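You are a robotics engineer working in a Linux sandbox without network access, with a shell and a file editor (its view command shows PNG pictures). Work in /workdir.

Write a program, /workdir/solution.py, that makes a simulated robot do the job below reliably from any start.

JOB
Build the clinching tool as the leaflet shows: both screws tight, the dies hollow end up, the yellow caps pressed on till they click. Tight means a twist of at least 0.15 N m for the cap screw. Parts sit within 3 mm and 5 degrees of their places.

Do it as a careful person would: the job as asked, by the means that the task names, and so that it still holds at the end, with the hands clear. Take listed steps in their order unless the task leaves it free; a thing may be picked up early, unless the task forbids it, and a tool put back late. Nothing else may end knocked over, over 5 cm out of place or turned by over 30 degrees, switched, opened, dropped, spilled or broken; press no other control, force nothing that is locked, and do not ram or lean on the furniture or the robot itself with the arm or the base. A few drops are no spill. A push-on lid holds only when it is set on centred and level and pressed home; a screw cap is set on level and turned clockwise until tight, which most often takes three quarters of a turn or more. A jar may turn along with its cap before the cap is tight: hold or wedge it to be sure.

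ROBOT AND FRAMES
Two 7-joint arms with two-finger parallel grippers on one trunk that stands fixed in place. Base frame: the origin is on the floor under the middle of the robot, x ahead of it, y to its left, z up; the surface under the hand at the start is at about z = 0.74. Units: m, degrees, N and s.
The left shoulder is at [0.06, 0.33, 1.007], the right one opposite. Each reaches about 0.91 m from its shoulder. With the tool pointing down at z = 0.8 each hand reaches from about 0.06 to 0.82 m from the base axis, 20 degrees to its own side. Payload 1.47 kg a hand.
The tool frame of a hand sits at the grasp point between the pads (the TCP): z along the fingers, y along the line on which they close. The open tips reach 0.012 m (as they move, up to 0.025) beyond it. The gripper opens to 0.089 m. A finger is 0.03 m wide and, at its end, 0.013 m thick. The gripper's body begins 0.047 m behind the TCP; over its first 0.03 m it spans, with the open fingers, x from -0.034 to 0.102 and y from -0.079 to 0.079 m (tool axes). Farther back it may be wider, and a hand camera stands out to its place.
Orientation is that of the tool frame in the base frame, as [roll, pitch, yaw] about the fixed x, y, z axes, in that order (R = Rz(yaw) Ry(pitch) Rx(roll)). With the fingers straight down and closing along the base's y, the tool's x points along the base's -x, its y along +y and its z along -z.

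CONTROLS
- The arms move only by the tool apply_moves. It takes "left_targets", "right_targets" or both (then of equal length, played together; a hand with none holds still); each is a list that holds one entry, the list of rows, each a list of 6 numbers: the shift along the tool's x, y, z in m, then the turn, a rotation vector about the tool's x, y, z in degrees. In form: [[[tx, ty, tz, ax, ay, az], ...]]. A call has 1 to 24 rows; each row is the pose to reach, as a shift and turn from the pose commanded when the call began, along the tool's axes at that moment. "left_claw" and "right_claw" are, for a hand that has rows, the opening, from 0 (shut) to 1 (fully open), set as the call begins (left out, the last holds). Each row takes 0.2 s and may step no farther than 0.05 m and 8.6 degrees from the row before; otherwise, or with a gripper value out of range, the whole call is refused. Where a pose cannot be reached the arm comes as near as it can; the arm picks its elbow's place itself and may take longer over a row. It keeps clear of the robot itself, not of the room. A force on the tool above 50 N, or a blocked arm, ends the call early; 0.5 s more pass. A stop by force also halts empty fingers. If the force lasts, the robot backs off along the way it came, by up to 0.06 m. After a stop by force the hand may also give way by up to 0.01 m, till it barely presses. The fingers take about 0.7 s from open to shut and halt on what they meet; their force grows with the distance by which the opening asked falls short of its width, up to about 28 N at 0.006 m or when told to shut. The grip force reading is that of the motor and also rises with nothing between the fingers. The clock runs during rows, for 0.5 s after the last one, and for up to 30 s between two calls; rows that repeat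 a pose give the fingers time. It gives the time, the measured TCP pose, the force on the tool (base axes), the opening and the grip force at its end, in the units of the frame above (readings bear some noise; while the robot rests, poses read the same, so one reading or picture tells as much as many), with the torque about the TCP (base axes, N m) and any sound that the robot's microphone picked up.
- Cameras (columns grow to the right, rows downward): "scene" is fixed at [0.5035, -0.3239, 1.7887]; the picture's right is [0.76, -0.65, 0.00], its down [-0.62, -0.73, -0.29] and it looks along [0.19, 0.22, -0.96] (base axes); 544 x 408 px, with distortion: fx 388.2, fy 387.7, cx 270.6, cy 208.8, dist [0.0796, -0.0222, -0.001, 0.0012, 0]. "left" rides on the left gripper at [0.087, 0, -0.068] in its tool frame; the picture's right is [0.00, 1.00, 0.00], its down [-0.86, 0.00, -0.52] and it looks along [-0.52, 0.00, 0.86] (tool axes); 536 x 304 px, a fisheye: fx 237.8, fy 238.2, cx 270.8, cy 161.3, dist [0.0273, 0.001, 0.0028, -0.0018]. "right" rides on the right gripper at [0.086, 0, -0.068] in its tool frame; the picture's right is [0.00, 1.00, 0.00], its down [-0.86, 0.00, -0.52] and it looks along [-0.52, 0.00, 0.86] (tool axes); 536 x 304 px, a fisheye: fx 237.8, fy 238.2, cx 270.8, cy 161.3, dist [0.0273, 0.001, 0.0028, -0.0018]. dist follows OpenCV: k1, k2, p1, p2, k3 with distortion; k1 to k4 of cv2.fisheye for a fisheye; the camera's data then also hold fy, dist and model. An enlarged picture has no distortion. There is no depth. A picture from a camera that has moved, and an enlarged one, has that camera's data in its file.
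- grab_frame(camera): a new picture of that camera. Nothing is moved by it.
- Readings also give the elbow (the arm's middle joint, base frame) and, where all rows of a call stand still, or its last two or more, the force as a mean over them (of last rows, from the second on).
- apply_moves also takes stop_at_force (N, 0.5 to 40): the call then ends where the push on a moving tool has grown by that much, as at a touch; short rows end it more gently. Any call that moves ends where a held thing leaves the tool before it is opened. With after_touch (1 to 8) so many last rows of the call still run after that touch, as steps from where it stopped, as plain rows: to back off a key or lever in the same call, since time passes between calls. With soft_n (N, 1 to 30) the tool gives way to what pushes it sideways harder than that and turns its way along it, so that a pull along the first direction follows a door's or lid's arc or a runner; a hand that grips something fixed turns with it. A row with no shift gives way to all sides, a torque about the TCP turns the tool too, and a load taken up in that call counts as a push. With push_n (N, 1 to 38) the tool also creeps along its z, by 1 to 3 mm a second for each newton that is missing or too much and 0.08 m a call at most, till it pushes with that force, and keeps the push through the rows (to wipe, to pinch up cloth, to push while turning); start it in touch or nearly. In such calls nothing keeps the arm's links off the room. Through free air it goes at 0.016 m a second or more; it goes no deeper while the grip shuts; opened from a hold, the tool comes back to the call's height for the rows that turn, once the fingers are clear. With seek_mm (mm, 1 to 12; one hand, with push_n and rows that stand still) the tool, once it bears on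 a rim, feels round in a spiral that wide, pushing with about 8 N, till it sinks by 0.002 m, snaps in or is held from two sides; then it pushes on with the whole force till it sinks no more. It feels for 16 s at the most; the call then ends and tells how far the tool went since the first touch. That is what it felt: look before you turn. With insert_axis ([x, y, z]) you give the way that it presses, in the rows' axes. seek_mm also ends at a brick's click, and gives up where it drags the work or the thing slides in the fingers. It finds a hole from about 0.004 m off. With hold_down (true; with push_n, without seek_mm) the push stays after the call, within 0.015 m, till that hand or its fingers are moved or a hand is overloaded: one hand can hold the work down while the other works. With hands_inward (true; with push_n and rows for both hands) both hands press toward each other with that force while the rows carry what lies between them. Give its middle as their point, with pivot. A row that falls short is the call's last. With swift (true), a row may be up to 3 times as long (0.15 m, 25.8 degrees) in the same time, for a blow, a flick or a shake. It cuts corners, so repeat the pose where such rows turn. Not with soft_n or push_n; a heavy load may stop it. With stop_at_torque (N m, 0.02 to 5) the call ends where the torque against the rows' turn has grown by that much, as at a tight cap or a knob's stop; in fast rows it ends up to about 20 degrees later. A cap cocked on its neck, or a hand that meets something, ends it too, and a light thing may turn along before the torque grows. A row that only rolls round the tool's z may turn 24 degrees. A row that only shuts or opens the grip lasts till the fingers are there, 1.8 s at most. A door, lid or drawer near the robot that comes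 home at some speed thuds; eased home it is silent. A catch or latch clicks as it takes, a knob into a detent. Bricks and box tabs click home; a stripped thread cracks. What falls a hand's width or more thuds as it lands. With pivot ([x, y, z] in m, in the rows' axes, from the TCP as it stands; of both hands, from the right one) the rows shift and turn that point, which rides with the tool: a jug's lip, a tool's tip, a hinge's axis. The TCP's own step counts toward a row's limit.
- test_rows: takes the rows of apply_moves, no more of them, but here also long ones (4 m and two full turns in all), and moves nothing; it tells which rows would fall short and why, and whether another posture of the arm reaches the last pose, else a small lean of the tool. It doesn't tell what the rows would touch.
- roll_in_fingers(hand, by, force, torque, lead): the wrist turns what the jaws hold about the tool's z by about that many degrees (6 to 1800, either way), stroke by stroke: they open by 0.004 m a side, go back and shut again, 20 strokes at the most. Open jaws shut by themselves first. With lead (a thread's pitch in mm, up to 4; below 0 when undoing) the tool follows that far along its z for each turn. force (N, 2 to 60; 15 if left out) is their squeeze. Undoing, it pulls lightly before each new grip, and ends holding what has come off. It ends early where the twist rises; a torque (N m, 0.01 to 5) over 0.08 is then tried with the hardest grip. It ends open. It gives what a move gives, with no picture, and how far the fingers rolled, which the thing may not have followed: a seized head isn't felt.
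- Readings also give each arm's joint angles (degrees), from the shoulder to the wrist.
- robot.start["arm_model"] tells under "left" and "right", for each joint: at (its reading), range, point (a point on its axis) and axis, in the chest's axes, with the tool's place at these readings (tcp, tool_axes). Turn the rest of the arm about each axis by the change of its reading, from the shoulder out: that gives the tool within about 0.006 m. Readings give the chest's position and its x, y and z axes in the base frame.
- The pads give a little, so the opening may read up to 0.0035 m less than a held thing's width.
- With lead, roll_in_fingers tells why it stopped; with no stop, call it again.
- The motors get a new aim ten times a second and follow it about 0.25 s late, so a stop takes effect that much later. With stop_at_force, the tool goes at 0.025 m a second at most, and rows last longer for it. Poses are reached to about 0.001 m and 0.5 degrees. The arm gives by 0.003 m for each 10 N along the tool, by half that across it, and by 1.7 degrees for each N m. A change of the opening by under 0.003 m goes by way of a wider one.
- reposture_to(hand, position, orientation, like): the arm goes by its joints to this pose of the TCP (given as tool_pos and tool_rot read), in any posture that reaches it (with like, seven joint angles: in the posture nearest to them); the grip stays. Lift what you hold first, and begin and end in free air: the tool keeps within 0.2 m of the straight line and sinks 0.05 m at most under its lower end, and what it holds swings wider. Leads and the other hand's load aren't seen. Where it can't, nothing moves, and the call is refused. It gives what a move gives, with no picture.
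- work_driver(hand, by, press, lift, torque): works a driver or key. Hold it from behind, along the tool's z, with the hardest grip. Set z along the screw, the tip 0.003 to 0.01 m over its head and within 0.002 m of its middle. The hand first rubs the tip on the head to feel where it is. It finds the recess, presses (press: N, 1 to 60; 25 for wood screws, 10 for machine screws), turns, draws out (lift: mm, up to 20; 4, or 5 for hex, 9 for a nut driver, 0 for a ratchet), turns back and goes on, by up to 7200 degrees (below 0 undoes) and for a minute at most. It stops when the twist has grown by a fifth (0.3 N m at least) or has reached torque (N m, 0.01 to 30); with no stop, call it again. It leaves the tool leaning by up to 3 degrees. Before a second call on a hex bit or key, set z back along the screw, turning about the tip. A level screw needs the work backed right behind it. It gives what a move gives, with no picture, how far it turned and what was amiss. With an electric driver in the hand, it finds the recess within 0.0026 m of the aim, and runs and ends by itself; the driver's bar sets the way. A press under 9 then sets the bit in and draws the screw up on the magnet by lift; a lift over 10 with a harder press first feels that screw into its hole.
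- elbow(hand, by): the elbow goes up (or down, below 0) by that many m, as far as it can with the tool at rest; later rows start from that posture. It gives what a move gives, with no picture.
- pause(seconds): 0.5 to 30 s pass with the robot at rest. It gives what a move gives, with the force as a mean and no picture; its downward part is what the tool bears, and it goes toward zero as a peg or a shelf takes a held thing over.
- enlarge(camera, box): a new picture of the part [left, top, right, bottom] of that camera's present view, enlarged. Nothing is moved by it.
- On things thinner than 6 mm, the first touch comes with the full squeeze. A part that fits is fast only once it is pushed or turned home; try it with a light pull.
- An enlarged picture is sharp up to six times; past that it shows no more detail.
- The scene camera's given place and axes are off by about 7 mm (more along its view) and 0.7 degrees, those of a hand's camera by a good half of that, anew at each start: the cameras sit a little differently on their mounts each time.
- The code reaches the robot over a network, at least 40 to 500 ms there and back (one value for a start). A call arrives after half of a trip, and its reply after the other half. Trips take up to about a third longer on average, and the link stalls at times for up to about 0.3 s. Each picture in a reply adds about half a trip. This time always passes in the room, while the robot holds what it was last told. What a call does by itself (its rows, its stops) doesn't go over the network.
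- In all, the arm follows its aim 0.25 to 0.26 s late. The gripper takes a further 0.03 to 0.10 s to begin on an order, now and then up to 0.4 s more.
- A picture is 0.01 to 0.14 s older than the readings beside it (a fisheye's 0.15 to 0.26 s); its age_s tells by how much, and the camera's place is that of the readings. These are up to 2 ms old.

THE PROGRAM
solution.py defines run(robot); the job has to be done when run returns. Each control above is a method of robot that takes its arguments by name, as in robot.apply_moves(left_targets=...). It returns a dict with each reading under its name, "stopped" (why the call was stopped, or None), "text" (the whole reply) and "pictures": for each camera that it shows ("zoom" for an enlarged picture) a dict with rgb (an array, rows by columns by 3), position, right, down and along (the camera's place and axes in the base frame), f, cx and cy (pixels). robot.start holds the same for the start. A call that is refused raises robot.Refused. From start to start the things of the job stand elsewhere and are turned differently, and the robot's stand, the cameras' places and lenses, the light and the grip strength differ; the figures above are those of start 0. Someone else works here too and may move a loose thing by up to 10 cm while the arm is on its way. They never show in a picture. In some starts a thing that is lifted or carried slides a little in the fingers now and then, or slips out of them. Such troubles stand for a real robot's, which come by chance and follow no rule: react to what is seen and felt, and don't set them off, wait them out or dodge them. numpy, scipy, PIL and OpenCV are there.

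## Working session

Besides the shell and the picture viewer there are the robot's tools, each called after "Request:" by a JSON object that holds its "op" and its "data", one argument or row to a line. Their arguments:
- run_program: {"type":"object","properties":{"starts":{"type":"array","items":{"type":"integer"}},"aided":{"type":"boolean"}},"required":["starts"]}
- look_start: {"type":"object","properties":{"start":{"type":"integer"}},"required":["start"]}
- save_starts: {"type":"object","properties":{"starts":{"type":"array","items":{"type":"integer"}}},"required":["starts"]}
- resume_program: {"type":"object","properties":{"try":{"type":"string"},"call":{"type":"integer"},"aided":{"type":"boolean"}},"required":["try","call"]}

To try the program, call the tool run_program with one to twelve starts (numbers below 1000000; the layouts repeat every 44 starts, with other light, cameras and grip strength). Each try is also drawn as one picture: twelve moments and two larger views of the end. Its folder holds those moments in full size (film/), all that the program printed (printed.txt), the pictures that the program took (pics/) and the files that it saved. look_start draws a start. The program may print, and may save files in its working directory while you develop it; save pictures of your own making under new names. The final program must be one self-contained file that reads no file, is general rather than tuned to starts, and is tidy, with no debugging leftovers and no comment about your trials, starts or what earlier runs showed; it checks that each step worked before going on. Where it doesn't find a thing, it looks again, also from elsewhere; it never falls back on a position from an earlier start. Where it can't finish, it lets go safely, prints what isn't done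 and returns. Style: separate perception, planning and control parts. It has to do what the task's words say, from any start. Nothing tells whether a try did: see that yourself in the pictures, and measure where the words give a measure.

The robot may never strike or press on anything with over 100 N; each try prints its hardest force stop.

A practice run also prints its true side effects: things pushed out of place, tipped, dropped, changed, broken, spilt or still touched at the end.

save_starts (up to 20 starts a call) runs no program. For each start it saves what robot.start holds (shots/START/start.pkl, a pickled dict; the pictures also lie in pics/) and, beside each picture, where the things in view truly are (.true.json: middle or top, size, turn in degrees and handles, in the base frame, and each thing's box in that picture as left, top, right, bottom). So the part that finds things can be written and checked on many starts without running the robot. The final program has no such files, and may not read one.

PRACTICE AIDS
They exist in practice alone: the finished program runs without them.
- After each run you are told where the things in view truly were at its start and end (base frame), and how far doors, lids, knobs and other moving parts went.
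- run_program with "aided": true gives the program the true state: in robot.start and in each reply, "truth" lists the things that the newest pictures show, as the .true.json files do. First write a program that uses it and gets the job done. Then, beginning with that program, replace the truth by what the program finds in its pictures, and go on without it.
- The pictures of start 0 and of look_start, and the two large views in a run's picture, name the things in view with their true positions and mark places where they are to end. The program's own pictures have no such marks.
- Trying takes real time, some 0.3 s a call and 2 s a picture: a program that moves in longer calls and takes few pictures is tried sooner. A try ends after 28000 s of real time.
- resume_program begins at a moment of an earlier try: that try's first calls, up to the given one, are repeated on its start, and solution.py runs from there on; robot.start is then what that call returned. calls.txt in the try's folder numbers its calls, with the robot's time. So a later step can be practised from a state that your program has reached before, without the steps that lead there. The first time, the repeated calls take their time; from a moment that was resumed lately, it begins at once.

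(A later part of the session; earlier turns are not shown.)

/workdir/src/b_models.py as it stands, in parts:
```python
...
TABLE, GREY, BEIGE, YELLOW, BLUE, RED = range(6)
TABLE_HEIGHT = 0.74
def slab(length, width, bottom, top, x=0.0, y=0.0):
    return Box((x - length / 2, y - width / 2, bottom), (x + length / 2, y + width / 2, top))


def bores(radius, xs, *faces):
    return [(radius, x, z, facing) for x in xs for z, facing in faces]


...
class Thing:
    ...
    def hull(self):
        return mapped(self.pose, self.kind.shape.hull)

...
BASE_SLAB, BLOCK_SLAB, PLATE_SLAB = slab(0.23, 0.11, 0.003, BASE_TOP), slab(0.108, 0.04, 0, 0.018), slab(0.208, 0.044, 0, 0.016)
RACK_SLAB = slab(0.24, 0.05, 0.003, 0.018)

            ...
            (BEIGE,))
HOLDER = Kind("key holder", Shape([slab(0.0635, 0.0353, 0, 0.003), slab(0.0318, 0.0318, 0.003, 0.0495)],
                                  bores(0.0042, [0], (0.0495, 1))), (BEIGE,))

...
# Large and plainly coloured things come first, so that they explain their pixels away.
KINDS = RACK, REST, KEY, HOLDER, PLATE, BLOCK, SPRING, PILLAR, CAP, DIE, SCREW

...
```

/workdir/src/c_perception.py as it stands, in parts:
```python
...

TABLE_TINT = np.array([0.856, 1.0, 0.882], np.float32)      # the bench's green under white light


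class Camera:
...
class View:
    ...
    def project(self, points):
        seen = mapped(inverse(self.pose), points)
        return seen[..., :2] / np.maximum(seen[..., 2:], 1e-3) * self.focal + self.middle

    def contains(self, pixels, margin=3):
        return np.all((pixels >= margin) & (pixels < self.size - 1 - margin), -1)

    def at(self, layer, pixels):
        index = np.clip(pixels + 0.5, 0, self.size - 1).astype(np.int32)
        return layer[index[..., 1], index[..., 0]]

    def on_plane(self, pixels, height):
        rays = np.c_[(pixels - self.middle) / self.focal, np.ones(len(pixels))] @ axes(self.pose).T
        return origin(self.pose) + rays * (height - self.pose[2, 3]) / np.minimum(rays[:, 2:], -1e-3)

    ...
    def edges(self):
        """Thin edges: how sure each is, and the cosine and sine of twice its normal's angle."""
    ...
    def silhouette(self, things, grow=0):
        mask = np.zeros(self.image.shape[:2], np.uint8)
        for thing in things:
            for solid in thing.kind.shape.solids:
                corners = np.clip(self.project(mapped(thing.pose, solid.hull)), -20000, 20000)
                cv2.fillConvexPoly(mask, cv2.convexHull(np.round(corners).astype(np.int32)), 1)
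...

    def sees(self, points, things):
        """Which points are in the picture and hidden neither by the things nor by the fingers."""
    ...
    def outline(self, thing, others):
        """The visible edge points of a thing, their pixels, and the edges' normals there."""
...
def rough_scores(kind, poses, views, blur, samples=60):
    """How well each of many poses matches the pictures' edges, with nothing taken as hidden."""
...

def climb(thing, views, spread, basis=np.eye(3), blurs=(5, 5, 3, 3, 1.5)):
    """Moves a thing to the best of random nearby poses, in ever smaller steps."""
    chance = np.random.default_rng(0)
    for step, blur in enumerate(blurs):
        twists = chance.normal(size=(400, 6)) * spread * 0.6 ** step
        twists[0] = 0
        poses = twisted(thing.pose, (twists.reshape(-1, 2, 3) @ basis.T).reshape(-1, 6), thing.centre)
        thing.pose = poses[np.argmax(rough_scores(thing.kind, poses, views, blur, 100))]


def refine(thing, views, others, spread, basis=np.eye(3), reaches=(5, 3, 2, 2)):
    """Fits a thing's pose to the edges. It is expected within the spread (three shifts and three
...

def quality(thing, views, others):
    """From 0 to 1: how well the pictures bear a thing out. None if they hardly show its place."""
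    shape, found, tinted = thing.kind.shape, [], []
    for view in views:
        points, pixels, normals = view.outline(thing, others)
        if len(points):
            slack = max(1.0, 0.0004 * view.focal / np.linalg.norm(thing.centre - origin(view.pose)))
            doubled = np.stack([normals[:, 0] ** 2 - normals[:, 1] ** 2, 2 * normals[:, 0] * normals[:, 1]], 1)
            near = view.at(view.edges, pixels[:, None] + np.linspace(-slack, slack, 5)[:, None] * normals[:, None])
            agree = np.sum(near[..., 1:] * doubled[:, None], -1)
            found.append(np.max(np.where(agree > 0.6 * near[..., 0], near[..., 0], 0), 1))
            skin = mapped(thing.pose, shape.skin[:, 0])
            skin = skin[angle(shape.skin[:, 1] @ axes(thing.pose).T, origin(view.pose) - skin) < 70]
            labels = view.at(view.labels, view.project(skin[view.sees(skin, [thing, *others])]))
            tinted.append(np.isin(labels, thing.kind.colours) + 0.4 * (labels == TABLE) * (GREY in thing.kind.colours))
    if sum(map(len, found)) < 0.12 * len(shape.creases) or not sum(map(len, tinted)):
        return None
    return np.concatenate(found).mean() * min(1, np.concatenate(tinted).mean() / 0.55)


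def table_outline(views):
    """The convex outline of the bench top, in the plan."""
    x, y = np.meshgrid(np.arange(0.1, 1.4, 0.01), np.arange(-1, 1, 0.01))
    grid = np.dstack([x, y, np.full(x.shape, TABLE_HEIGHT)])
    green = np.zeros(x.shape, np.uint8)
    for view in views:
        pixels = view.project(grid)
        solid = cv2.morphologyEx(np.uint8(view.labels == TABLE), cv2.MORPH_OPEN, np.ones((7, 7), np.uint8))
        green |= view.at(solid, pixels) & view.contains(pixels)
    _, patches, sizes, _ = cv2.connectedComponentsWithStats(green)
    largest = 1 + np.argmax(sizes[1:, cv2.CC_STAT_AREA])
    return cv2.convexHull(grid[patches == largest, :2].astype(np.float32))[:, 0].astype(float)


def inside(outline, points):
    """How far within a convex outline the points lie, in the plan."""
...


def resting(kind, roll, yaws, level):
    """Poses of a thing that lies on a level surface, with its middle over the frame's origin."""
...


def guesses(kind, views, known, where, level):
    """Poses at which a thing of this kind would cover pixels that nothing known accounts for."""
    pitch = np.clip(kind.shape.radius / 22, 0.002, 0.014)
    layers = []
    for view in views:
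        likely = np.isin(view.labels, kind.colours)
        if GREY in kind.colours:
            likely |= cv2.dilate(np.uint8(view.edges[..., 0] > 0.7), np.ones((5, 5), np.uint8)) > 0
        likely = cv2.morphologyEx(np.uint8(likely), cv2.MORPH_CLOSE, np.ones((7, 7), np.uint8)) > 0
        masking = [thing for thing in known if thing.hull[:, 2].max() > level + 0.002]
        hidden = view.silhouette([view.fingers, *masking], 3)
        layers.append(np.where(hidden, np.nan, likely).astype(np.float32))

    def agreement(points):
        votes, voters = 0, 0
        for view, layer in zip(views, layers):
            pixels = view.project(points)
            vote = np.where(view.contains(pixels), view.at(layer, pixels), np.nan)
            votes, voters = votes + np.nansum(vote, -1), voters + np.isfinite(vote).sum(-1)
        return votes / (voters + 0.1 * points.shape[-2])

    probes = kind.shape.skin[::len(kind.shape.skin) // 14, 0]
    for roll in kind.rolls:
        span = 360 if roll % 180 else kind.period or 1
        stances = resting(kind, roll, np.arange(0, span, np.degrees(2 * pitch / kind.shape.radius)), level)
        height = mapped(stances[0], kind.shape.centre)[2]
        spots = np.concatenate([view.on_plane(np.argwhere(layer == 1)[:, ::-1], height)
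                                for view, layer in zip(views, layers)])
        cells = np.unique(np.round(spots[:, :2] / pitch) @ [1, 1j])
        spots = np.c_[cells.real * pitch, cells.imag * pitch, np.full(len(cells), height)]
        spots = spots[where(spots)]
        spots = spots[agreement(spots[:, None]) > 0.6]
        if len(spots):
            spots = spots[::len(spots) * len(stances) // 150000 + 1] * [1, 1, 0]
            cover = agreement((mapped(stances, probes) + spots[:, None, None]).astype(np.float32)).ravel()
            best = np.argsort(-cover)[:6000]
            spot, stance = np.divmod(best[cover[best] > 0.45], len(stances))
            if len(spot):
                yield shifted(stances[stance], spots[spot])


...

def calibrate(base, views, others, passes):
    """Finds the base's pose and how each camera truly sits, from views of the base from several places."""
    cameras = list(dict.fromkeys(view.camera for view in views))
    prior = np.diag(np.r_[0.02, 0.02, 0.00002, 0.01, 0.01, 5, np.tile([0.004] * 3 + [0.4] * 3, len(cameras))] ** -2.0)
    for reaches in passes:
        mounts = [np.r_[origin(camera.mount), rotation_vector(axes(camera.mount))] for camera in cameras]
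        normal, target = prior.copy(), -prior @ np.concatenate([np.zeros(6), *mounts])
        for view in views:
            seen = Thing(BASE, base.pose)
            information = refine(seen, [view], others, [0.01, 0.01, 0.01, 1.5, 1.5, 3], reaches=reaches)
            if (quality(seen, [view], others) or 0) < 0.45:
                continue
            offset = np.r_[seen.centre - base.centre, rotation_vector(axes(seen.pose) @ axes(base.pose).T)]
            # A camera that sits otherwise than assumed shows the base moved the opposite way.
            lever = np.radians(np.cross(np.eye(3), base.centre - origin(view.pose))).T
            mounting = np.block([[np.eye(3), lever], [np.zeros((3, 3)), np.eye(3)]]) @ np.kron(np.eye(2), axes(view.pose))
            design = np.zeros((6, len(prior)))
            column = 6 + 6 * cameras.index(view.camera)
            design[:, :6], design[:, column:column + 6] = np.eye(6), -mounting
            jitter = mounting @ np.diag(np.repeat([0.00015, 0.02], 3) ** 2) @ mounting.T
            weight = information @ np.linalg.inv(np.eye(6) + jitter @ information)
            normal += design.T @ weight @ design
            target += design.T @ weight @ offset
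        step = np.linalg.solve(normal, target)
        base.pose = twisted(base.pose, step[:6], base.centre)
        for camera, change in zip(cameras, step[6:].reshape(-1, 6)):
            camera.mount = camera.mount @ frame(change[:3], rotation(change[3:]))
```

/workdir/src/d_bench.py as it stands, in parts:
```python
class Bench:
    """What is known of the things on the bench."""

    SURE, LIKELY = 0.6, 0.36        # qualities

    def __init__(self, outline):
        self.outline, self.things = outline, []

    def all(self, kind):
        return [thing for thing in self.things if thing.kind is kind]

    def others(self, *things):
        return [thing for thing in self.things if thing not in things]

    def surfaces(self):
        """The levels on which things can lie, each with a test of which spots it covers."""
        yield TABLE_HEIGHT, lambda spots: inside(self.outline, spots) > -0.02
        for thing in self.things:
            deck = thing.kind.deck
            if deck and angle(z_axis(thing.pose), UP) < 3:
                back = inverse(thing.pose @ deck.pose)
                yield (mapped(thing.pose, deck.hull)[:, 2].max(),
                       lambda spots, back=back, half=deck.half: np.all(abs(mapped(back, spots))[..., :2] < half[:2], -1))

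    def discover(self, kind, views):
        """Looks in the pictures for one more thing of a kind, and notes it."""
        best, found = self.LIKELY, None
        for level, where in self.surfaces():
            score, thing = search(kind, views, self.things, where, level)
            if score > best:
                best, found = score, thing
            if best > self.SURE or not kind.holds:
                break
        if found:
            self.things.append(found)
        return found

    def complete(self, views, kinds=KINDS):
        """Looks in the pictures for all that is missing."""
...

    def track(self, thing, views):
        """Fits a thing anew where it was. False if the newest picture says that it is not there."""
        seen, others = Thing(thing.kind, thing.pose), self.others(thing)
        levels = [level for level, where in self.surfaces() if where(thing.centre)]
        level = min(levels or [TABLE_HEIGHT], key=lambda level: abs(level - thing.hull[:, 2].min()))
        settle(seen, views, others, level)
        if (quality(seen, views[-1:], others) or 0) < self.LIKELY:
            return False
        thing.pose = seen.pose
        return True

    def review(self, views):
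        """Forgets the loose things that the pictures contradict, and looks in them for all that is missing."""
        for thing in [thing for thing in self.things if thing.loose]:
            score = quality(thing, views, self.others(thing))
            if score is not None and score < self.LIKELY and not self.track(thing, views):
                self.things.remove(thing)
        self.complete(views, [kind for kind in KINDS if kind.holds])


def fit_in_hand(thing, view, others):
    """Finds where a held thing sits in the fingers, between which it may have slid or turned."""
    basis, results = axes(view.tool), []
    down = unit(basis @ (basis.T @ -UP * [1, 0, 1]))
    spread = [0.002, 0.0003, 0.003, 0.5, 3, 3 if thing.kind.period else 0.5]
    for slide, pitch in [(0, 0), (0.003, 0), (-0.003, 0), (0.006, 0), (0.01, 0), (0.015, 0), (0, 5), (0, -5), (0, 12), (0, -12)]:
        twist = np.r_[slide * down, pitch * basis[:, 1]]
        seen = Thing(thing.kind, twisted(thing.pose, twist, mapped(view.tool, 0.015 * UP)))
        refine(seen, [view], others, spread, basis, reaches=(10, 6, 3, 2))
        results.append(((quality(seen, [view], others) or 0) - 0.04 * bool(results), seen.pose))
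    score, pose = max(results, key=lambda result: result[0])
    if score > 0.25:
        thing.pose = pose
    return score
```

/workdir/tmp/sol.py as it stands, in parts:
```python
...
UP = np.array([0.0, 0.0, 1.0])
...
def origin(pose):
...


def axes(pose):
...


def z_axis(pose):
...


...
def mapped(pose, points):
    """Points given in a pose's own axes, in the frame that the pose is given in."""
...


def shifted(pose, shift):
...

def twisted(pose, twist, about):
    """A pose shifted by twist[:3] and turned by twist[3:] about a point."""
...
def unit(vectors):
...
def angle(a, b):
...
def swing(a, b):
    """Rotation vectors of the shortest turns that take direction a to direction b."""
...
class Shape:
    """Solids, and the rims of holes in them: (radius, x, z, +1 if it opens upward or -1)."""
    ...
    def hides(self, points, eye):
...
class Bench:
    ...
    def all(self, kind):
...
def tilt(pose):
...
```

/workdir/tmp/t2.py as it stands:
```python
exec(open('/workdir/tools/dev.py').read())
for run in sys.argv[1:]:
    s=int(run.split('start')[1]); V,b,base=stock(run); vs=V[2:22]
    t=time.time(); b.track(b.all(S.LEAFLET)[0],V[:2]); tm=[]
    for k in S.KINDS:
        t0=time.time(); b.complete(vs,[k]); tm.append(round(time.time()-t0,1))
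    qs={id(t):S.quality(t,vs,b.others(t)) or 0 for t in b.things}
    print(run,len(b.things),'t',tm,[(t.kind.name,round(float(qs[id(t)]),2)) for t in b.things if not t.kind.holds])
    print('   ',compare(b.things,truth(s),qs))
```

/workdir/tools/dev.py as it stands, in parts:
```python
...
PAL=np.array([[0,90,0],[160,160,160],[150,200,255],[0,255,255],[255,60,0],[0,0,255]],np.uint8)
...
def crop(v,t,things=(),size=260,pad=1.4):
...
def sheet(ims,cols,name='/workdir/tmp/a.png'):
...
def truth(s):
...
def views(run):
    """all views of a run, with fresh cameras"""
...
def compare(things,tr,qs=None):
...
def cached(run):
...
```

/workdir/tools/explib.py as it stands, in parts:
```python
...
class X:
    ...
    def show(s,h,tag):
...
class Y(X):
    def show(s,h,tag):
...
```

View /workdir/tmp/a.png

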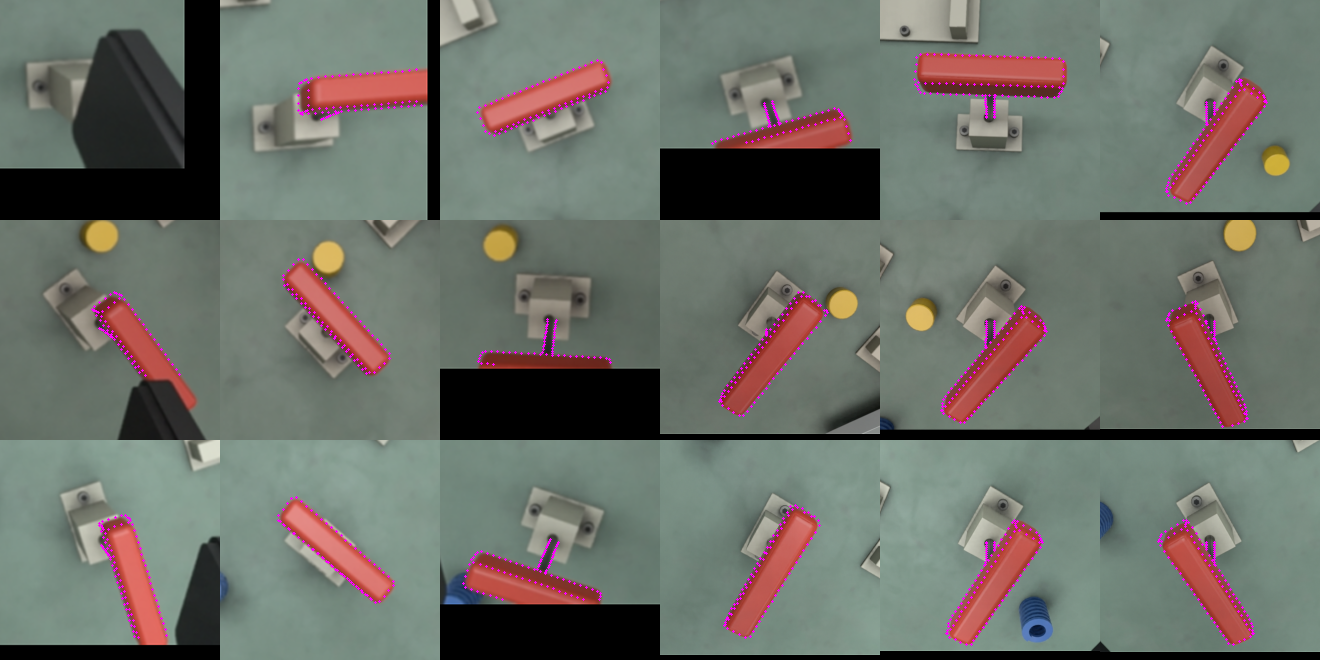

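```bash
cd /workdir; python3 - <<'EOF'
import re
p='src/c_perception.py'; s=open(p).read()
a=s.index('def quality('); b=s.index('def table_outline(')
s=s[:a]+'''def support(thing, views, others):
    """From 0 to 1, how well the pictures bear a thing out; and the share of its edges that they show."""
    shape, found, tinted = thing.kind.shape, [], []
    for view in views:
        points, pixels, normals = view.outline(thing, others)
        if len(points):
            slack = max(1.0, 0.0004 * view.focal / np.linalg.norm(thing.centre - origin(view.pose)))
            doubled = np.stack([normals[:, 0] ** 2 - normals[:, 1] ** 2, 2 * normals[:, 0] * normals[:, 1]], 1)
            near = view.at(view.edges, pixels[:, None] + np.linspace(-slack, slack, 5)[:, None] * normals[:, None])
            agree = np.sum(near[..., 1:] * doubled[:, None], -1)
            found.extend(np.max(np.where(agree > 0.6 * near[..., 0], near[..., 0], 0), 1))
            skin = mapped(thing.pose, shape.skin[:, 0])
            skin = skin[angle(shape.skin[:, 1] @ axes(thing.pose).T, origin(view.pose) - skin) < 70]
            labels = view.at(view.labels, view.project(skin[view.sees(skin, [thing, *others])]))
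            # Bare steel mirrors the bench.
            tinted.extend(np.isin(labels, thing.kind.colours) + 0.4 * (labels == TABLE) * (GREY in thing.kind.colours))
    shown = len(found) / len(shape.creases)
    if shown < 0.12 or not tinted:
        return 0.0, 0.0
    return float(np.mean(found) * min(1, np.mean(tinted) / 0.55)), shown


def quality(thing, views, others):
    return support(thing, views, others)[0]


'''+s[b:]
a=s.index('def guesses('); b=s.index('def calibrate(')
s=s[:a]+'''def guesses(kind, views, known, where, level):
    """Poses at which the top of a thing of this kind would cover pixels that nothing known accounts for."""
    shape, layers = kind.shape, []
    pitch = np.clip(shape.radius / 22, 0.002, 0.014)
    for view in views:
        likely = np.isin(view.labels, kind.colours)
        if GREY in kind.colours:
            likely |= cv2.dilate(np.uint8(view.edges[..., 0] > 0.7), np.ones((3, 3), np.uint8)) > 0
        likely = cv2.morphologyEx(np.uint8(likely), cv2.MORPH_CLOSE, np.ones((5, 5), np.uint8)) > 0
        masking = [thing for thing in known if thing.hull[:, 2].max() > level + 0.002]
        layers.append(np.where(view.silhouette([view.fingers, *masking], 3), np.nan, likely).astype(np.float32))

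    def agreement(spots, offsets):
        votes, voters = np.zeros((2, len(spots), len(offsets)))
        for view, layer in zip(views, layers):
            within = view.contains(view.project(spots), -20)
            pixels = view.project(spots[within, None, None] + offsets)
            vote = np.where(view.contains(pixels), view.at(layer, pixels), np.nan)
            votes[within] += np.nansum(vote, -1)
            voters[within] += np.isfinite(vote).sum(-1)
        return votes / (voters + 0.1 * offsets.shape[1])

    for roll in kind.rolls:
        span = 360 if roll % 180 else kind.period or 1
        stances = resting(kind, roll, np.arange(0, span, np.degrees(2 * pitch / shape.radius)), level)
        sky = axes(stances[0]).T @ UP
        tops = shape.skin[(shape.skin[:, 1] @ sky > 0.5) & ~shape.hides(shape.skin[:, 0], 1000 * sky), 0]
        tops = mapped(stances, tops[np.linspace(0, len(tops) - 1, 13).astype(int)])
        anchors = tops[:, np.argmin(np.linalg.norm(tops[0, :, :2], axis=1))]
        spots = np.concatenate([view.on_plane(np.argwhere(layer == 1)[:, ::-1], anchors[0, 2])
                                for view, layer in zip(views, layers)])
        cells = np.unique(np.round(spots[where(spots), :2] / pitch) @ [1, 1j])
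        spots = np.c_[cells.real * pitch, cells.imag * pitch, np.full(len(cells), anchors[0, 2])]
        spots = spots[agreement(spots, np.zeros((1, 1, 3)))[:, 0] > 0.6]
        spots = spots[::len(spots) * len(stances) // 150000 + 1]
        cover = agreement(spots, tops - anchors[:, None]).ravel()
        best = np.argsort(-cover)[:4000]
        spot, stance = np.divmod(best[cover[best] > 0.45], len(stances))
        if len(spot):
            yield shifted(stances[stance], spots[spot] - anchors[stance])


def rested(thing, level):
    """The pose nearest to a thing's own in which it lies still on a level surface."""
    up, rolls = axes(thing.pose).T @ UP, np.radians(thing.kind.rolls)
    side = unit(up * [not thing.kind.period, 1, 0] + [0, 1e-6, 0])
    ups = np.outer(np.sin(rolls), side) + np.outer(np.cos(rolls), UP)
    pose = twisted(thing.pose, np.r_[0, 0, 0, swing(axes(thing.pose) @ ups[np.argmax(ups @ up)], UP)], thing.centre)
    return shifted(pose, (level - mapped(pose, thing.kind.shape.hull)[:, 2].min()) * UP)


def slide(thing, views, others, level):
    """A copy of a thing, laid on a surface and fitted there."""
    thing = Thing(thing.kind, rested(thing, level))
    reach = max(0.002, thing.kind.shape.radius / 30)
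    climb(thing, views, [reach, reach, 0, 0, 0, np.degrees(reach / thing.kind.shape.radius)], 120, (5, 3, 1.5))
    refine(thing, views, others, [0.005, 0.005, 1e-5, 0.001, 0.001, 10], reaches=(3, 2, 2))
    return thing


def settle(thing, views, others, level):
    """The best fit near a rough pose: at rest on the surface, the other way round, or leaning on something."""
    def merit(fit):
        score, shown = support(fit, views, others)
        return score * shown ** 0.25

    kind, best = thing.kind, slide(thing, views, others, level)
    if not kind.period:
        reverse = twisted(best.pose, np.r_[0, 0, 0, 180 * unit(np.cross(z_axis(best.pose), UP) + [1e-3, 0, 0]) @ np.eye(3)], best.centre)
        best = max(best, slide(Thing(kind, reverse), views, others, level), key=merit)
    if kind.holds:
        sway = min(10, np.degrees(0.012 / kind.shape.radius))
        free = Thing(kind, thing.pose if merit(thing) > 0.8 * merit(best) else best.pose)
        climb(free, views, [0.002, 0.002, 0.001 + kind.shape.radius / 20, sway, sway, 3], 400, (5, 5, 3, 3, 1.5))
        refine(free, views, others, [0.005, 0.005, 0.003, sway, sway, 10], reaches=(3, 2, 2))
        if merit(free) > 1.1 * merit(best):
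            return free
    return best


def search(kind, views, known, where, level, tries=4):
    """The best supported thing of a kind on a level surface, and its quality."""
    def showing(thing):
        return [view for view in views if view.contains(view.project(thing.centre), -40)]

    def rated(thing):
        return quality(thing, showing(thing), known), thing

    rough = []
    for poses in guesses(kind, views, known, where, level):
        scores = rough_scores(kind, poses, views, 3 if kind.shape.radius > 0.04 else 1.5)
        centres = mapped(poses, kind.shape.centre)
        for _ in range(tries):
            best = np.argmax(scores)
            rough.append((scores[best], Thing(kind, poses[best])))
            scores[np.linalg.norm(centres - centres[best], axis=1) < 0.25 * kind.shape.radius] = -1
    rough = ranked(rough)[:tries + 2 * len(kind.rolls)]
    rough = ranked(rated(slide(thing, showing(thing), known, level)) for score, thing in rough
                   if score > max(0.05, 0.4 * rough[0][0]))
    results = [(0.0, None)]
    for _, thing in rough[:tries]:
        if results[-1][0] < SURE:
            results.append(rated(settle(thing, showing(thing), known, level)))
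    return ranked(results)[0]


def ranked(scored):
    return sorted(scored, key=lambda entry: -entry[0])


'''+s[b:]
s=s.replace('''def climb(thing, views, spread, basis=np.eye(3), blurs=(5, 5, 3, 3, 1.5)):''','''def climb(thing, views, spread, count, blurs):''')
s=s.replace('''        twists = chance.normal(size=(400, 6)) * spread * 0.6 ** step
        twists[0] = 0
        poses = twisted(thing.pose, (twists.reshape(-1, 2, 3) @ basis.T).reshape(-1, 6), thing.centre)
''','''        twists = chance.normal(size=(count, 6)) * spread * 0.6 ** step
        twists[0] = 0
        poses = twisted(thing.pose, twists, thing.centre)
''')
s=s.replace("if (quality(seen, [view], others) or 0) < 0.45:","if quality(seen, [view], others) < 0.45:")
s=s.replace("under white light\n","under white light\nLIKELY, SURE = 0.4, 0.64                                    # qualities of a fit\n")
s=s.replace(" @ np.eye(3)], best.centre)","], best.centre)")
open(p,'w').write(s)

p='src/d_bench.py'; s=open(p).read()
s=s.replace('''    SURE, LIKELY = 0.6, 0.36        # qualities

''','').replace('self.LIKELY','LIKELY').replace('self.SURE','SURE')
a=s.index('    def track('); b=s.index('def fit_in_hand')
s=s[:a]+'''    def track(self, thing, views):
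        """Fits a thing anew where it was. False if the newest picture says that it is not there."""
        others, foot = self.others(thing), thing.hull[:, 2].min()
        level = max([TABLE_HEIGHT] + [level for level, where in self.surfaces() if level < foot + 0.005 and where(thing.centre)])
        seen = settle(thing, views, others, level)
        if quality(seen, views[-1:], others) < LIKELY:
            return False
        thing.pose = seen.pose
        return True

    def review(self, views):
        """Forgets the loose things that the pictures contradict, and looks in them for all that is missing."""
        for thing in [thing for thing in self.things if thing.loose]:
            score, shown = support(thing, views, self.others(thing))
            if shown and score < LIKELY:
                self.things.remove(thing)
        self.complete(views, [kind for kind in KINDS if kind.holds])


'''+s[b:]
s=s.replace("(quality(seen, [view], others) or 0)","quality(seen, [view], others)")
s=s.replace("inside(self.outline, spots) > -0.02","inside(self.outline, spots) > 0.005")
open(p,'w').write(s)
p='src/b_models.py'; s=open(p).read()
s=s.replace('''RACK_SLAB = slab(0.24, 0.05, 0.003, 0.018)''','''RACK_SLAB, HOLDER_FOOT = slab(0.24, 0.05, 0.003, 0.018), slab(0.0635, 0.0353, 0, 0.003)''')
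s=s.replace('''Shape([slab(0.0635, 0.0353, 0, 0.003), slab(0.0318, 0.0318, 0.003, 0.0495)],
                                  bores(0.0042, [0], (0.0495, 1))), (BEIGE,))''','''Shape([HOLDER_FOOT, slab(0.0318, 0.0318, 0.003, 0.0495)], bores(0.0042, [0], (0.0495, 1))),
              (BEIGE,), deck=HOLDER_FOOT)''')
open(p,'w').write(s)
EOF
sed -i 's/stock(run); vs/cached(run); vs/' tmp/t2.py
python3 -c "exec(open('/workdir/tools/dev.py').read())"; (timeout 560 python3 tmp/t2.py 016_start0 016_start1 > tmp/o1.txt 2>&1 &) ; sleep 2; timeout 560 python3 tmp/t2.py 016_start7 016_start13; sleep 10; cat tmp/o1.txt
```

```text
016_start7 18 t [3.2, 1.6, 1.4, 0.8, 8.5, 4.2, 7.6, 6.7, 5.4, 4.3, 11.7] [('leaflet', 0.69), ('base', 0.91), ('rack', 0.84), ('rest', 0.84), ('key holder', 0.79)]
    key q0.50 9.3!! T6/1 | plate q0.84 0.9 T41/41 | block q0.85 0.4 T0/0 | sprin q0.88 0.6 T0/0 | sprin q0.83 0.9 T0/0 | pilla q0.81 1.1 T0/0 | pilla q0.79 0.5 T0/0 | cap q0.87 0.8 T0/0 | cap q0.83 1.1 T0/0 | die q0.90 0.6 T0/0 | die q0.88 1.3 T0/0 | screw q0.71 0.9 T0/0 | screw q0.71 0.9 T0/0
016_start13 18 t [2.5, 1.1, 1.5, 0.7, 7.9, 4.3, 5.0, 7.1, 10.4, 6.8, 61.0] [('leaflet', 0.81), ('base', 0.91), ('rack', 0.83), ('rest', 0.86), ('key holder', 0.81)]
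    key q0.72 3.4 T3/1 | plate q0.86 0.3 T35/36 | block q0.89 0.3 T0/0 | sprin q0.90 0.7 T0/0 | sprin q0.85 0.4 T0/0 | pilla q0.78 0.5 T0/0 | pilla q0.78 0.8 T0/0 | cap q0.88 0.4 T0/0 | cap q0.84 0.4 T0/0 | die q0.87 0.3 T0/0 | die q0.84 0.6 T0/0 | screw q0.46 0.8 T83/82 | screw q0.43 2.6 T83/81
016_start0 18 t [2.8, 1.4, 1.4, 1.1, 14.6, 4.0, 6.6, 5.8, 4.3, 5.1, 9.9] [('leaflet', 0.39), ('base', 0.87), ('rack', 0.82), ('rest', 0.86), ('key holder', 0.81)]
    key q0.59 15.5!! T7/1 | plate q0.84 0.2 T0/0 | block q0.88 0.4 T0/0 | sprin q0.82 0.4 T0/0 | sprin q0.81 0.4 T0/0 | pilla q0.84 0.4 T0/0 | pilla q0.82 0.7 T0/0 | cap q0.86 0.5 T0/0 | cap q0.81 0.4 T0/0 | die q0.88 0.5 T0/0 | die q0.80 0.3 T0/0 | screw q0.77 0.5 T0/0 | screw q0.68 0.4 T0/0
016_start1 18 t [2.8, 1.2, 1.1, 0.6, 11.9, 4.0, 5.1, 4.8, 8.0, 2.3, 22.3] [('leaflet', 0.76), ('base', 0.92), ('rack', 0.83), ('rest', 0.87), ('key holder', 0.83)]
    key q0.70 5.8!! T5/1 | plate q0.85 0.5 T12/12 | block q0.86 0.5 T0/0 | sprin q0.87 0.9 T0/0 | sprin q0.85 0.1 T0/0 | pilla q0.76 0.7 T0/0 | pilla q0.75 0.3 T0/0 | cap q0.87 0.7 T0/0 | cap q0.86 0.4 T0/0 | die q0.93 0.4 T0/0 | die q0.84 0.7 T0/0 | screw q0.71 0.8 T0/0 | screw q0.55 5.8!! T12/33
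```

```bash
cd /workdir; sed -i 's/^KINDS = RACK, REST, KEY, HOLDER,/KINDS = RACK, REST, HOLDER, KEY,/' src/b_models.py
cat > tmp/t3.py <<'EOF'
exec(open('/workdir/tools/dev.py').read())
ims=[]
for run in ('016_start13','016_start1'):
    s=int(run.split('start')[1]); V,b,base=cached(run); vs=V[2:22]
    b.complete(vs); pickle.dump([(t.kind.name,t.pose) for t in b.things],open(f'tmp/things_{run}.pkl','wb'))
    print(compare(b.all(S.KEY),truth(s),{id(t):S.quality(t,vs,b.others(t)) for t in b.things}))
    for t in b.all(S.SCREW):
        if S.tilt(t.pose)<5: continue
        vv=[v for v in V[2:] if v.contains(v.project(t.centre),20)]
        print([round(float(S.quality(t,[v],b.others(t))),2) for v in vv]); row=[]
        for v in vv[:7]:
            c=v.project(t.centre); r=int(1.4*t.kind.shape.radius*v.focal/np.linalg.norm(t.centre-S.origin(v.pose))); sc=180/(2*r)
            M=np.array([[sc,0,90-c[0]*sc],[0,sc,90-c[1]*sc]])
            l=cv2.warpAffine(np.maximum(PAL[v.labels]//2,np.uint8(v.edges[...,:1]*255)),M,(180,180),flags=cv2.INTER_NEAREST)
            row.append(np.vstack([crop(v,t,b.things,180),l]))
        ims+=row+[row[0]*0]*(7-len(row))
sheet(ims,7)
EOF
python3 tmp/t3.py
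```

```text
key q0.75 2.9 T2/1
[0.46, 0.38, 0.44, 0.48, 0.54, 0.38, 0.48, 0.45, 0.5, 0.52, 0.45, 0.46]
[0.42, 0.39, 0.44, 0.46, 0.27, 0.3, 0.44, 0.48, 0.48, 0.42, 0.38, 0.48, 0.16]
key q0.71 4.8!! T0/1
[0.49, 0.45, 0.61, 0.64, 0.6, 0.51, 0.37, 0.42]
```

View /workdir/tmp/a.png

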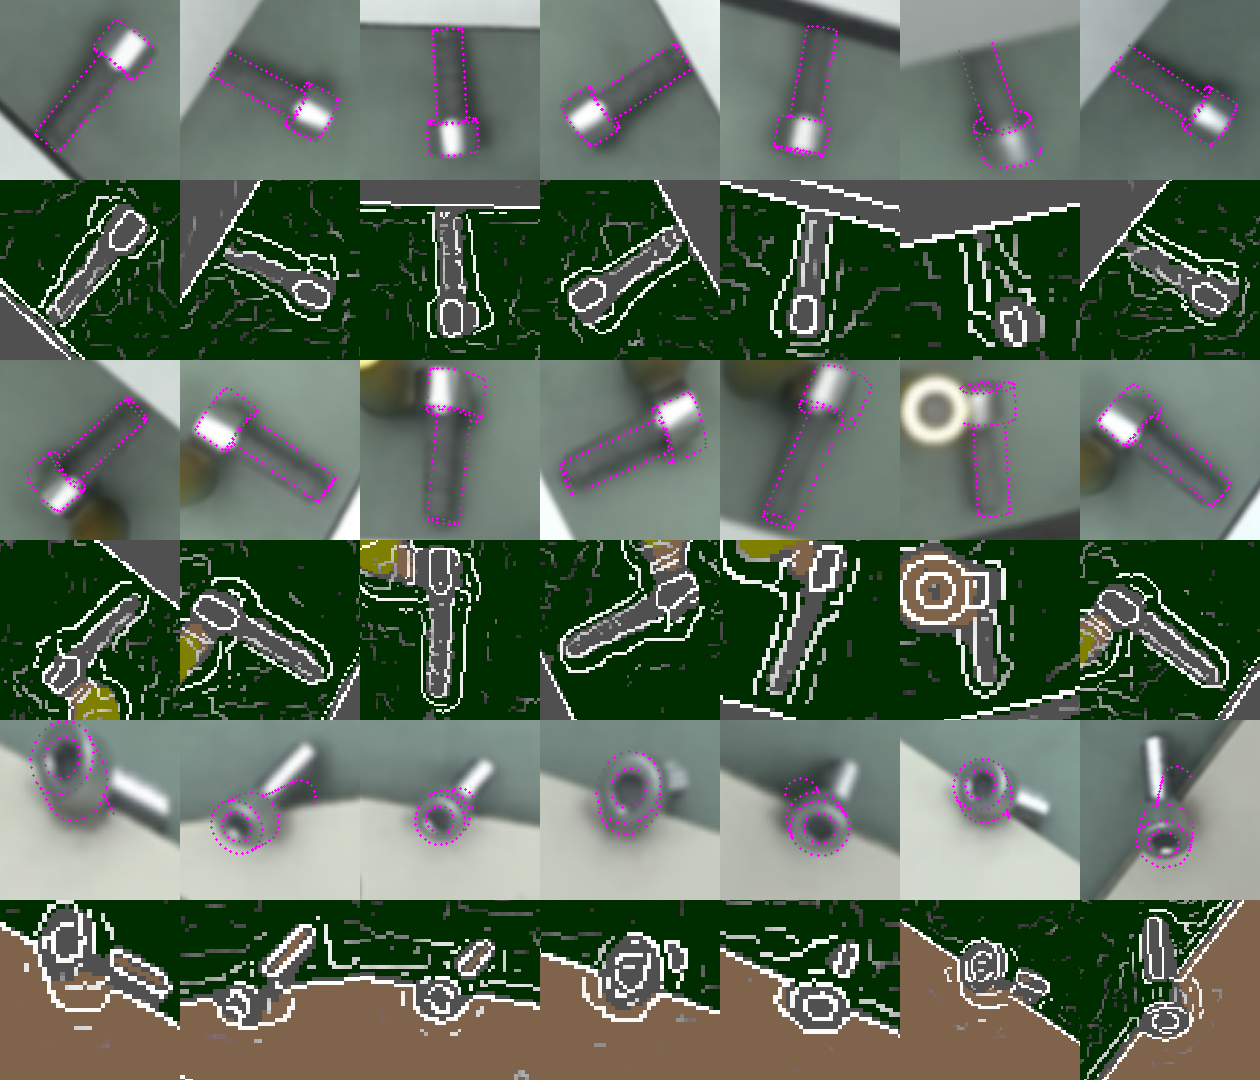

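```bash
cd /workdir; ls runs | tr '\n' ' '; ls runs/012*/ tmp | head -80 | tr '\n' ' '; cat tools/explib.py | head -90
```

```text
002_start0 003_start1 003_start14 004_start14 005_start14 006_start14 007_start14 008_start14 009_start14 010_start14 011_start14 012_start14 013_start14 014_start14 015_start0 015_start1 015_start12 015_start13 015_start17 015_start19 015_start2 015_start3 015_start5 015_start6 015_start7 015_start9 016_start0 016_start1 016_start13 016_start7 runs/012_start14/: calls.txt film film.png log.pkl pics printed.txt solution.py  tmp: a.png b.png b1.py b2.py b3.py b4.py b5.py b6.py b7.py b8.py c.png cal_016_start0.pkl cal_016_start1.pkl cal_016_start13.pkl cal_016_start7.pkl dev1.py k.py o1.txt sol.py t.py t1.py t2.py t3.py things_016_start1.pkl things_016_start13.pkl import numpy as np, time, os, pickle
from scipy.spatial.transform import Rotation as Rot
def pose(r,h):
    return np.array(r[h+'_tool_pos']), Rot.from_euler('xyz',r[h+'_tool_rot'],degrees=True).as_matrix()
def ori(yaw,tilt=0):
    return (Rot.from_euler('z',yaw,degrees=True)*Rot.from_euler('x',180,degrees=True)*Rot.from_euler('y',tilt,degrees=True)).as_matrix()
CAM=np.array([0.087,0,-0.068]); ALONG=np.array([-0.517,0,0.856])
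class X:
    def __init__(s,robot):
        s.robot=robot; s.r=robot.start; s.cmd={h:pose(s.r,h) for h in('left','right')}; s.log=[]
    def rep(s,h,p,R):
        s.r=s.robot.reposture_to(hand=h,position=list(p),orientation=list(Rot.from_matrix(R).as_euler('xyz',degrees=True)))
        s.cmd[h]=(np.array(p),R)
    def go(s,h,p,R=None,claw=None,hold=0,step=0.04,tag='',**kw):
        p0,R0=s.cmd[h]; p=np.array(p,float)
        if R is None: R=R0
        d=R0.T@(p-p0); w=Rot.from_matrix(R0.T@R).as_rotvec(degrees=True)
        n=min(24-hold,max(1,int(np.ceil(max(np.linalg.norm(d)/step,np.linalg.norm(w)/8)))))
        rows=[list(d*k/n)+list(w*k/n) for k in range(1,n+1)]
        rows+=[rows[-1]]*hold
        a={h+'_targets':[rows]}
        if claw is not None: a[h+'_claw']=claw
        s.r=r=s.robot.apply_moves(**a,**kw)
        s.cmd[h]=(p,R)
        s.show(h,'go %s %d'%(tag,n))
        if r['stopped']: s.cmd[h]=pose(r,h)
        return r
    def show(s,h,tag):
        r=s.r; p,R=s.cmd[h]; p1,R1=pose(r,h)
        extra={k:v for k,v in r.items() if not k.startswith(('left_','right_','chest')) and k not in('text','truth','pictures','clock','stopped')}
        print(tag,h[0],'t',r['clock'],'pos',p1,'err',np.round((p1-p)*1000,1),np.round(Rot.from_matrix(R1@R.T).as_rotvec(degrees=True),2),'F',r[h+'_wrist_force'],r[h+'_ft_torque'],'gap',r[h+'_finger_gap'],r[h+'_grasp_force'],r['stopped'] or '',extra or '')
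        s.log.append((tag,h,p,R,{k:v for k,v in r.items() if k!='pictures'}))
    def pause(s,h,t):
        s.r=s.robot.pause(seconds=t); s.show(h,'pause')
    def view(s,h,target,yaw,tilt,dist,half=90,tag=''):
        R=ori(yaw,tilt); p=np.array(target)-dist*R@ALONG-R@CAM
        s.go(h,p,R,hold=2,tag=tag)
        return s.zoom(h,[270-half,161-half,270+half,161+half],tag)
    def zoom(s,h,box,tag=''):
        q=s.robot.enlarge(camera=h,box=box)
        s.log.append(('pic',h,tag,q['pictures']['zoom'],{k:v for k,v in s.r.items() if k!='pictures'}))
        return q
    def save(s):
        pickle.dump(s.log,open('log.pkl','wb'))
def tip(gap): return 0.012+np.sqrt(0.055**2-(gap/2-0.0089)**2)-0.042
class Y(X):
    def show(s,h,tag):
        r=s.r; p,R=s.cmd[h]; p1,R1=pose(r,h)
        extra={k:v for k,v in r.items() if not k.startswith(('left_','right_','chest')) and 'allow a turn' not in k and k not in('text','truth','pictures','clock','stopped')}
        if any('out of reach' in k for k in extra): s.cmd[h]=pose(r,h)
        print(tag,h[0],'t%.0f'%r['clock'],'%.4f %.4f %.4f'%tuple(p1),'e %.1f %.1f %.1f'%tuple((p1-p)*1000),'| %.1f %.1f %.1f'%tuple(Rot.from_matrix(R1@R.T).as_rotvec(degrees=True)),'F %.1f %.1f %.1f'%tuple(r[h+'_wrist_force']),'T %.2f %.2f %.2f'%tuple(r[h+'_ft_torque']),'g %.1f %.0f'%(r[h+'_finger_gap']*1000,r[h+'_grasp_force']),(r['stopped'] or '')[:150].replace('the force on the tool changed by as much as was asked; the commanded pose now lies on the row','F')[:90],{k:str(v)[:150] for k,v in extra.items() if not k.startswith('stopped')} or '') if (not s.quiet or r['stopped'] or extra) else None
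        s.log.append((tag,h,p,R,{k:v for k,v in r.items() if k!='pictures'}))
    quiet=False
    def trim(s,h,p,R,n=4,tol=0.00025):
        q=s.quiet; s.quiet=True; es=[]
        for k in range(n):
            p1,R1=pose(s.r,h); e=np.array(p)-p1; es.append(round(float(np.linalg.norm(e[:2]))*1000,1))
            if np.linalg.norm(e[:2])<tol and abs(e[2])<0.0006: break
            s.go(h,s.cmd[h][0]+e,R@R1.T@s.cmd[h][1],hold=1,tag=' trim%.1f'%(np.linalg.norm(e[:2])*1000))
        s.quiet=q; print('  trimmed',es,np.round((pose(s.r,h)[0]-p)*1000,1))
    def rel(s,h,d,**kw): return s.go(h,s.cmd[h][0]+d,**kw)
    def claw(s,h,gap,hold=3): return s.rel(h,np.zeros(3),claw=gap/0.0889,hold=hold,tag='claw')
    def pick(s,h,xy,z,yaw,gap,tilt=0):
        R=ori(yaw,tilt); s.quiet=True
        p=s.cmd[h][0]; s.go(h,[p[0],p[1],0.94]); s.go(h,[*xy,0.94],R,claw=gap/0.0889)
        s.go(h,[*xy,z+0.01],hold=1); s.go(h,[*xy,z],hold=1); s.trim(h,[*xy,z],R,n=2,tol=0.0004)
        s.claw(h,0); s.pp=pose(s.r,h); s.quiet=False; s.rel(h,[0,0,0.03],hold=2,tag='lift'); s.quiet=True; s.go(h,[*xy,0.94]); s.quiet=False
    def shot(s,h,tag): s.zoom(h,[170,104,370,304],tag)
    def pushrows(s,h,n=5,**kw):
        s.r=s.robot.apply_moves(**{h+'_targets':[[[0]*6]*n]},**kw); s.show(h,'push'); s.cmd[h]=pose(s.r,h)
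    def like(s,h,p,R):
        az=np.degrees(np.arctan2(p[1]-(0.33 if h=='left' else -0.33),p[0]-0.06))
        s.r=s.robot.reposture_to(hand=h,position=list(p),orientation=list(Rot.from_matrix(R).as_euler('xyz',degrees=True)),like=[-az if h=='left' else az,-15,0,115,0,80,0])
        s.cmd[h]=(np.array(p),R); print(s.r[h+'_joint angles'],s.r['clock'])

    def spin(s,h,deg,dz=0,rate=24,hold=0,**kw):
        n=int(np.ceil(abs(deg)/rate)); rows=[[0,0,dz*k/n,0,0,deg*k/n] for k in range(1,n+1)]; rows+=[rows[-1]]*hold
        s.r=s.robot.apply_moves(**{h+'_targets':[rows]},**kw)
        p,R=s.cmd[h]; s.cmd[h]=(p+R[:,2]*dz,R@Rot.from_euler('z',deg,degrees=True).as_matrix())
        s.show(h,'spin j7=%.0f'%s.r[h+'_joint angles'][6])
        if s.r['stopped']: s.cmd[h]=(s.cmd[h][0],pose(s.r,h)[1])
    def over(s,h,p,R,up=0.003):
        s.quiet=True; s.go(h,[*p[:2],max(0.94,p[2]+0.03)],R); s.go(h,p+[0,0,up+0.01],hold=1); s.go(h,p+[0,0,up],hold=2); s.trim(h,p+[0,0,up],R); s.quiet=False
```

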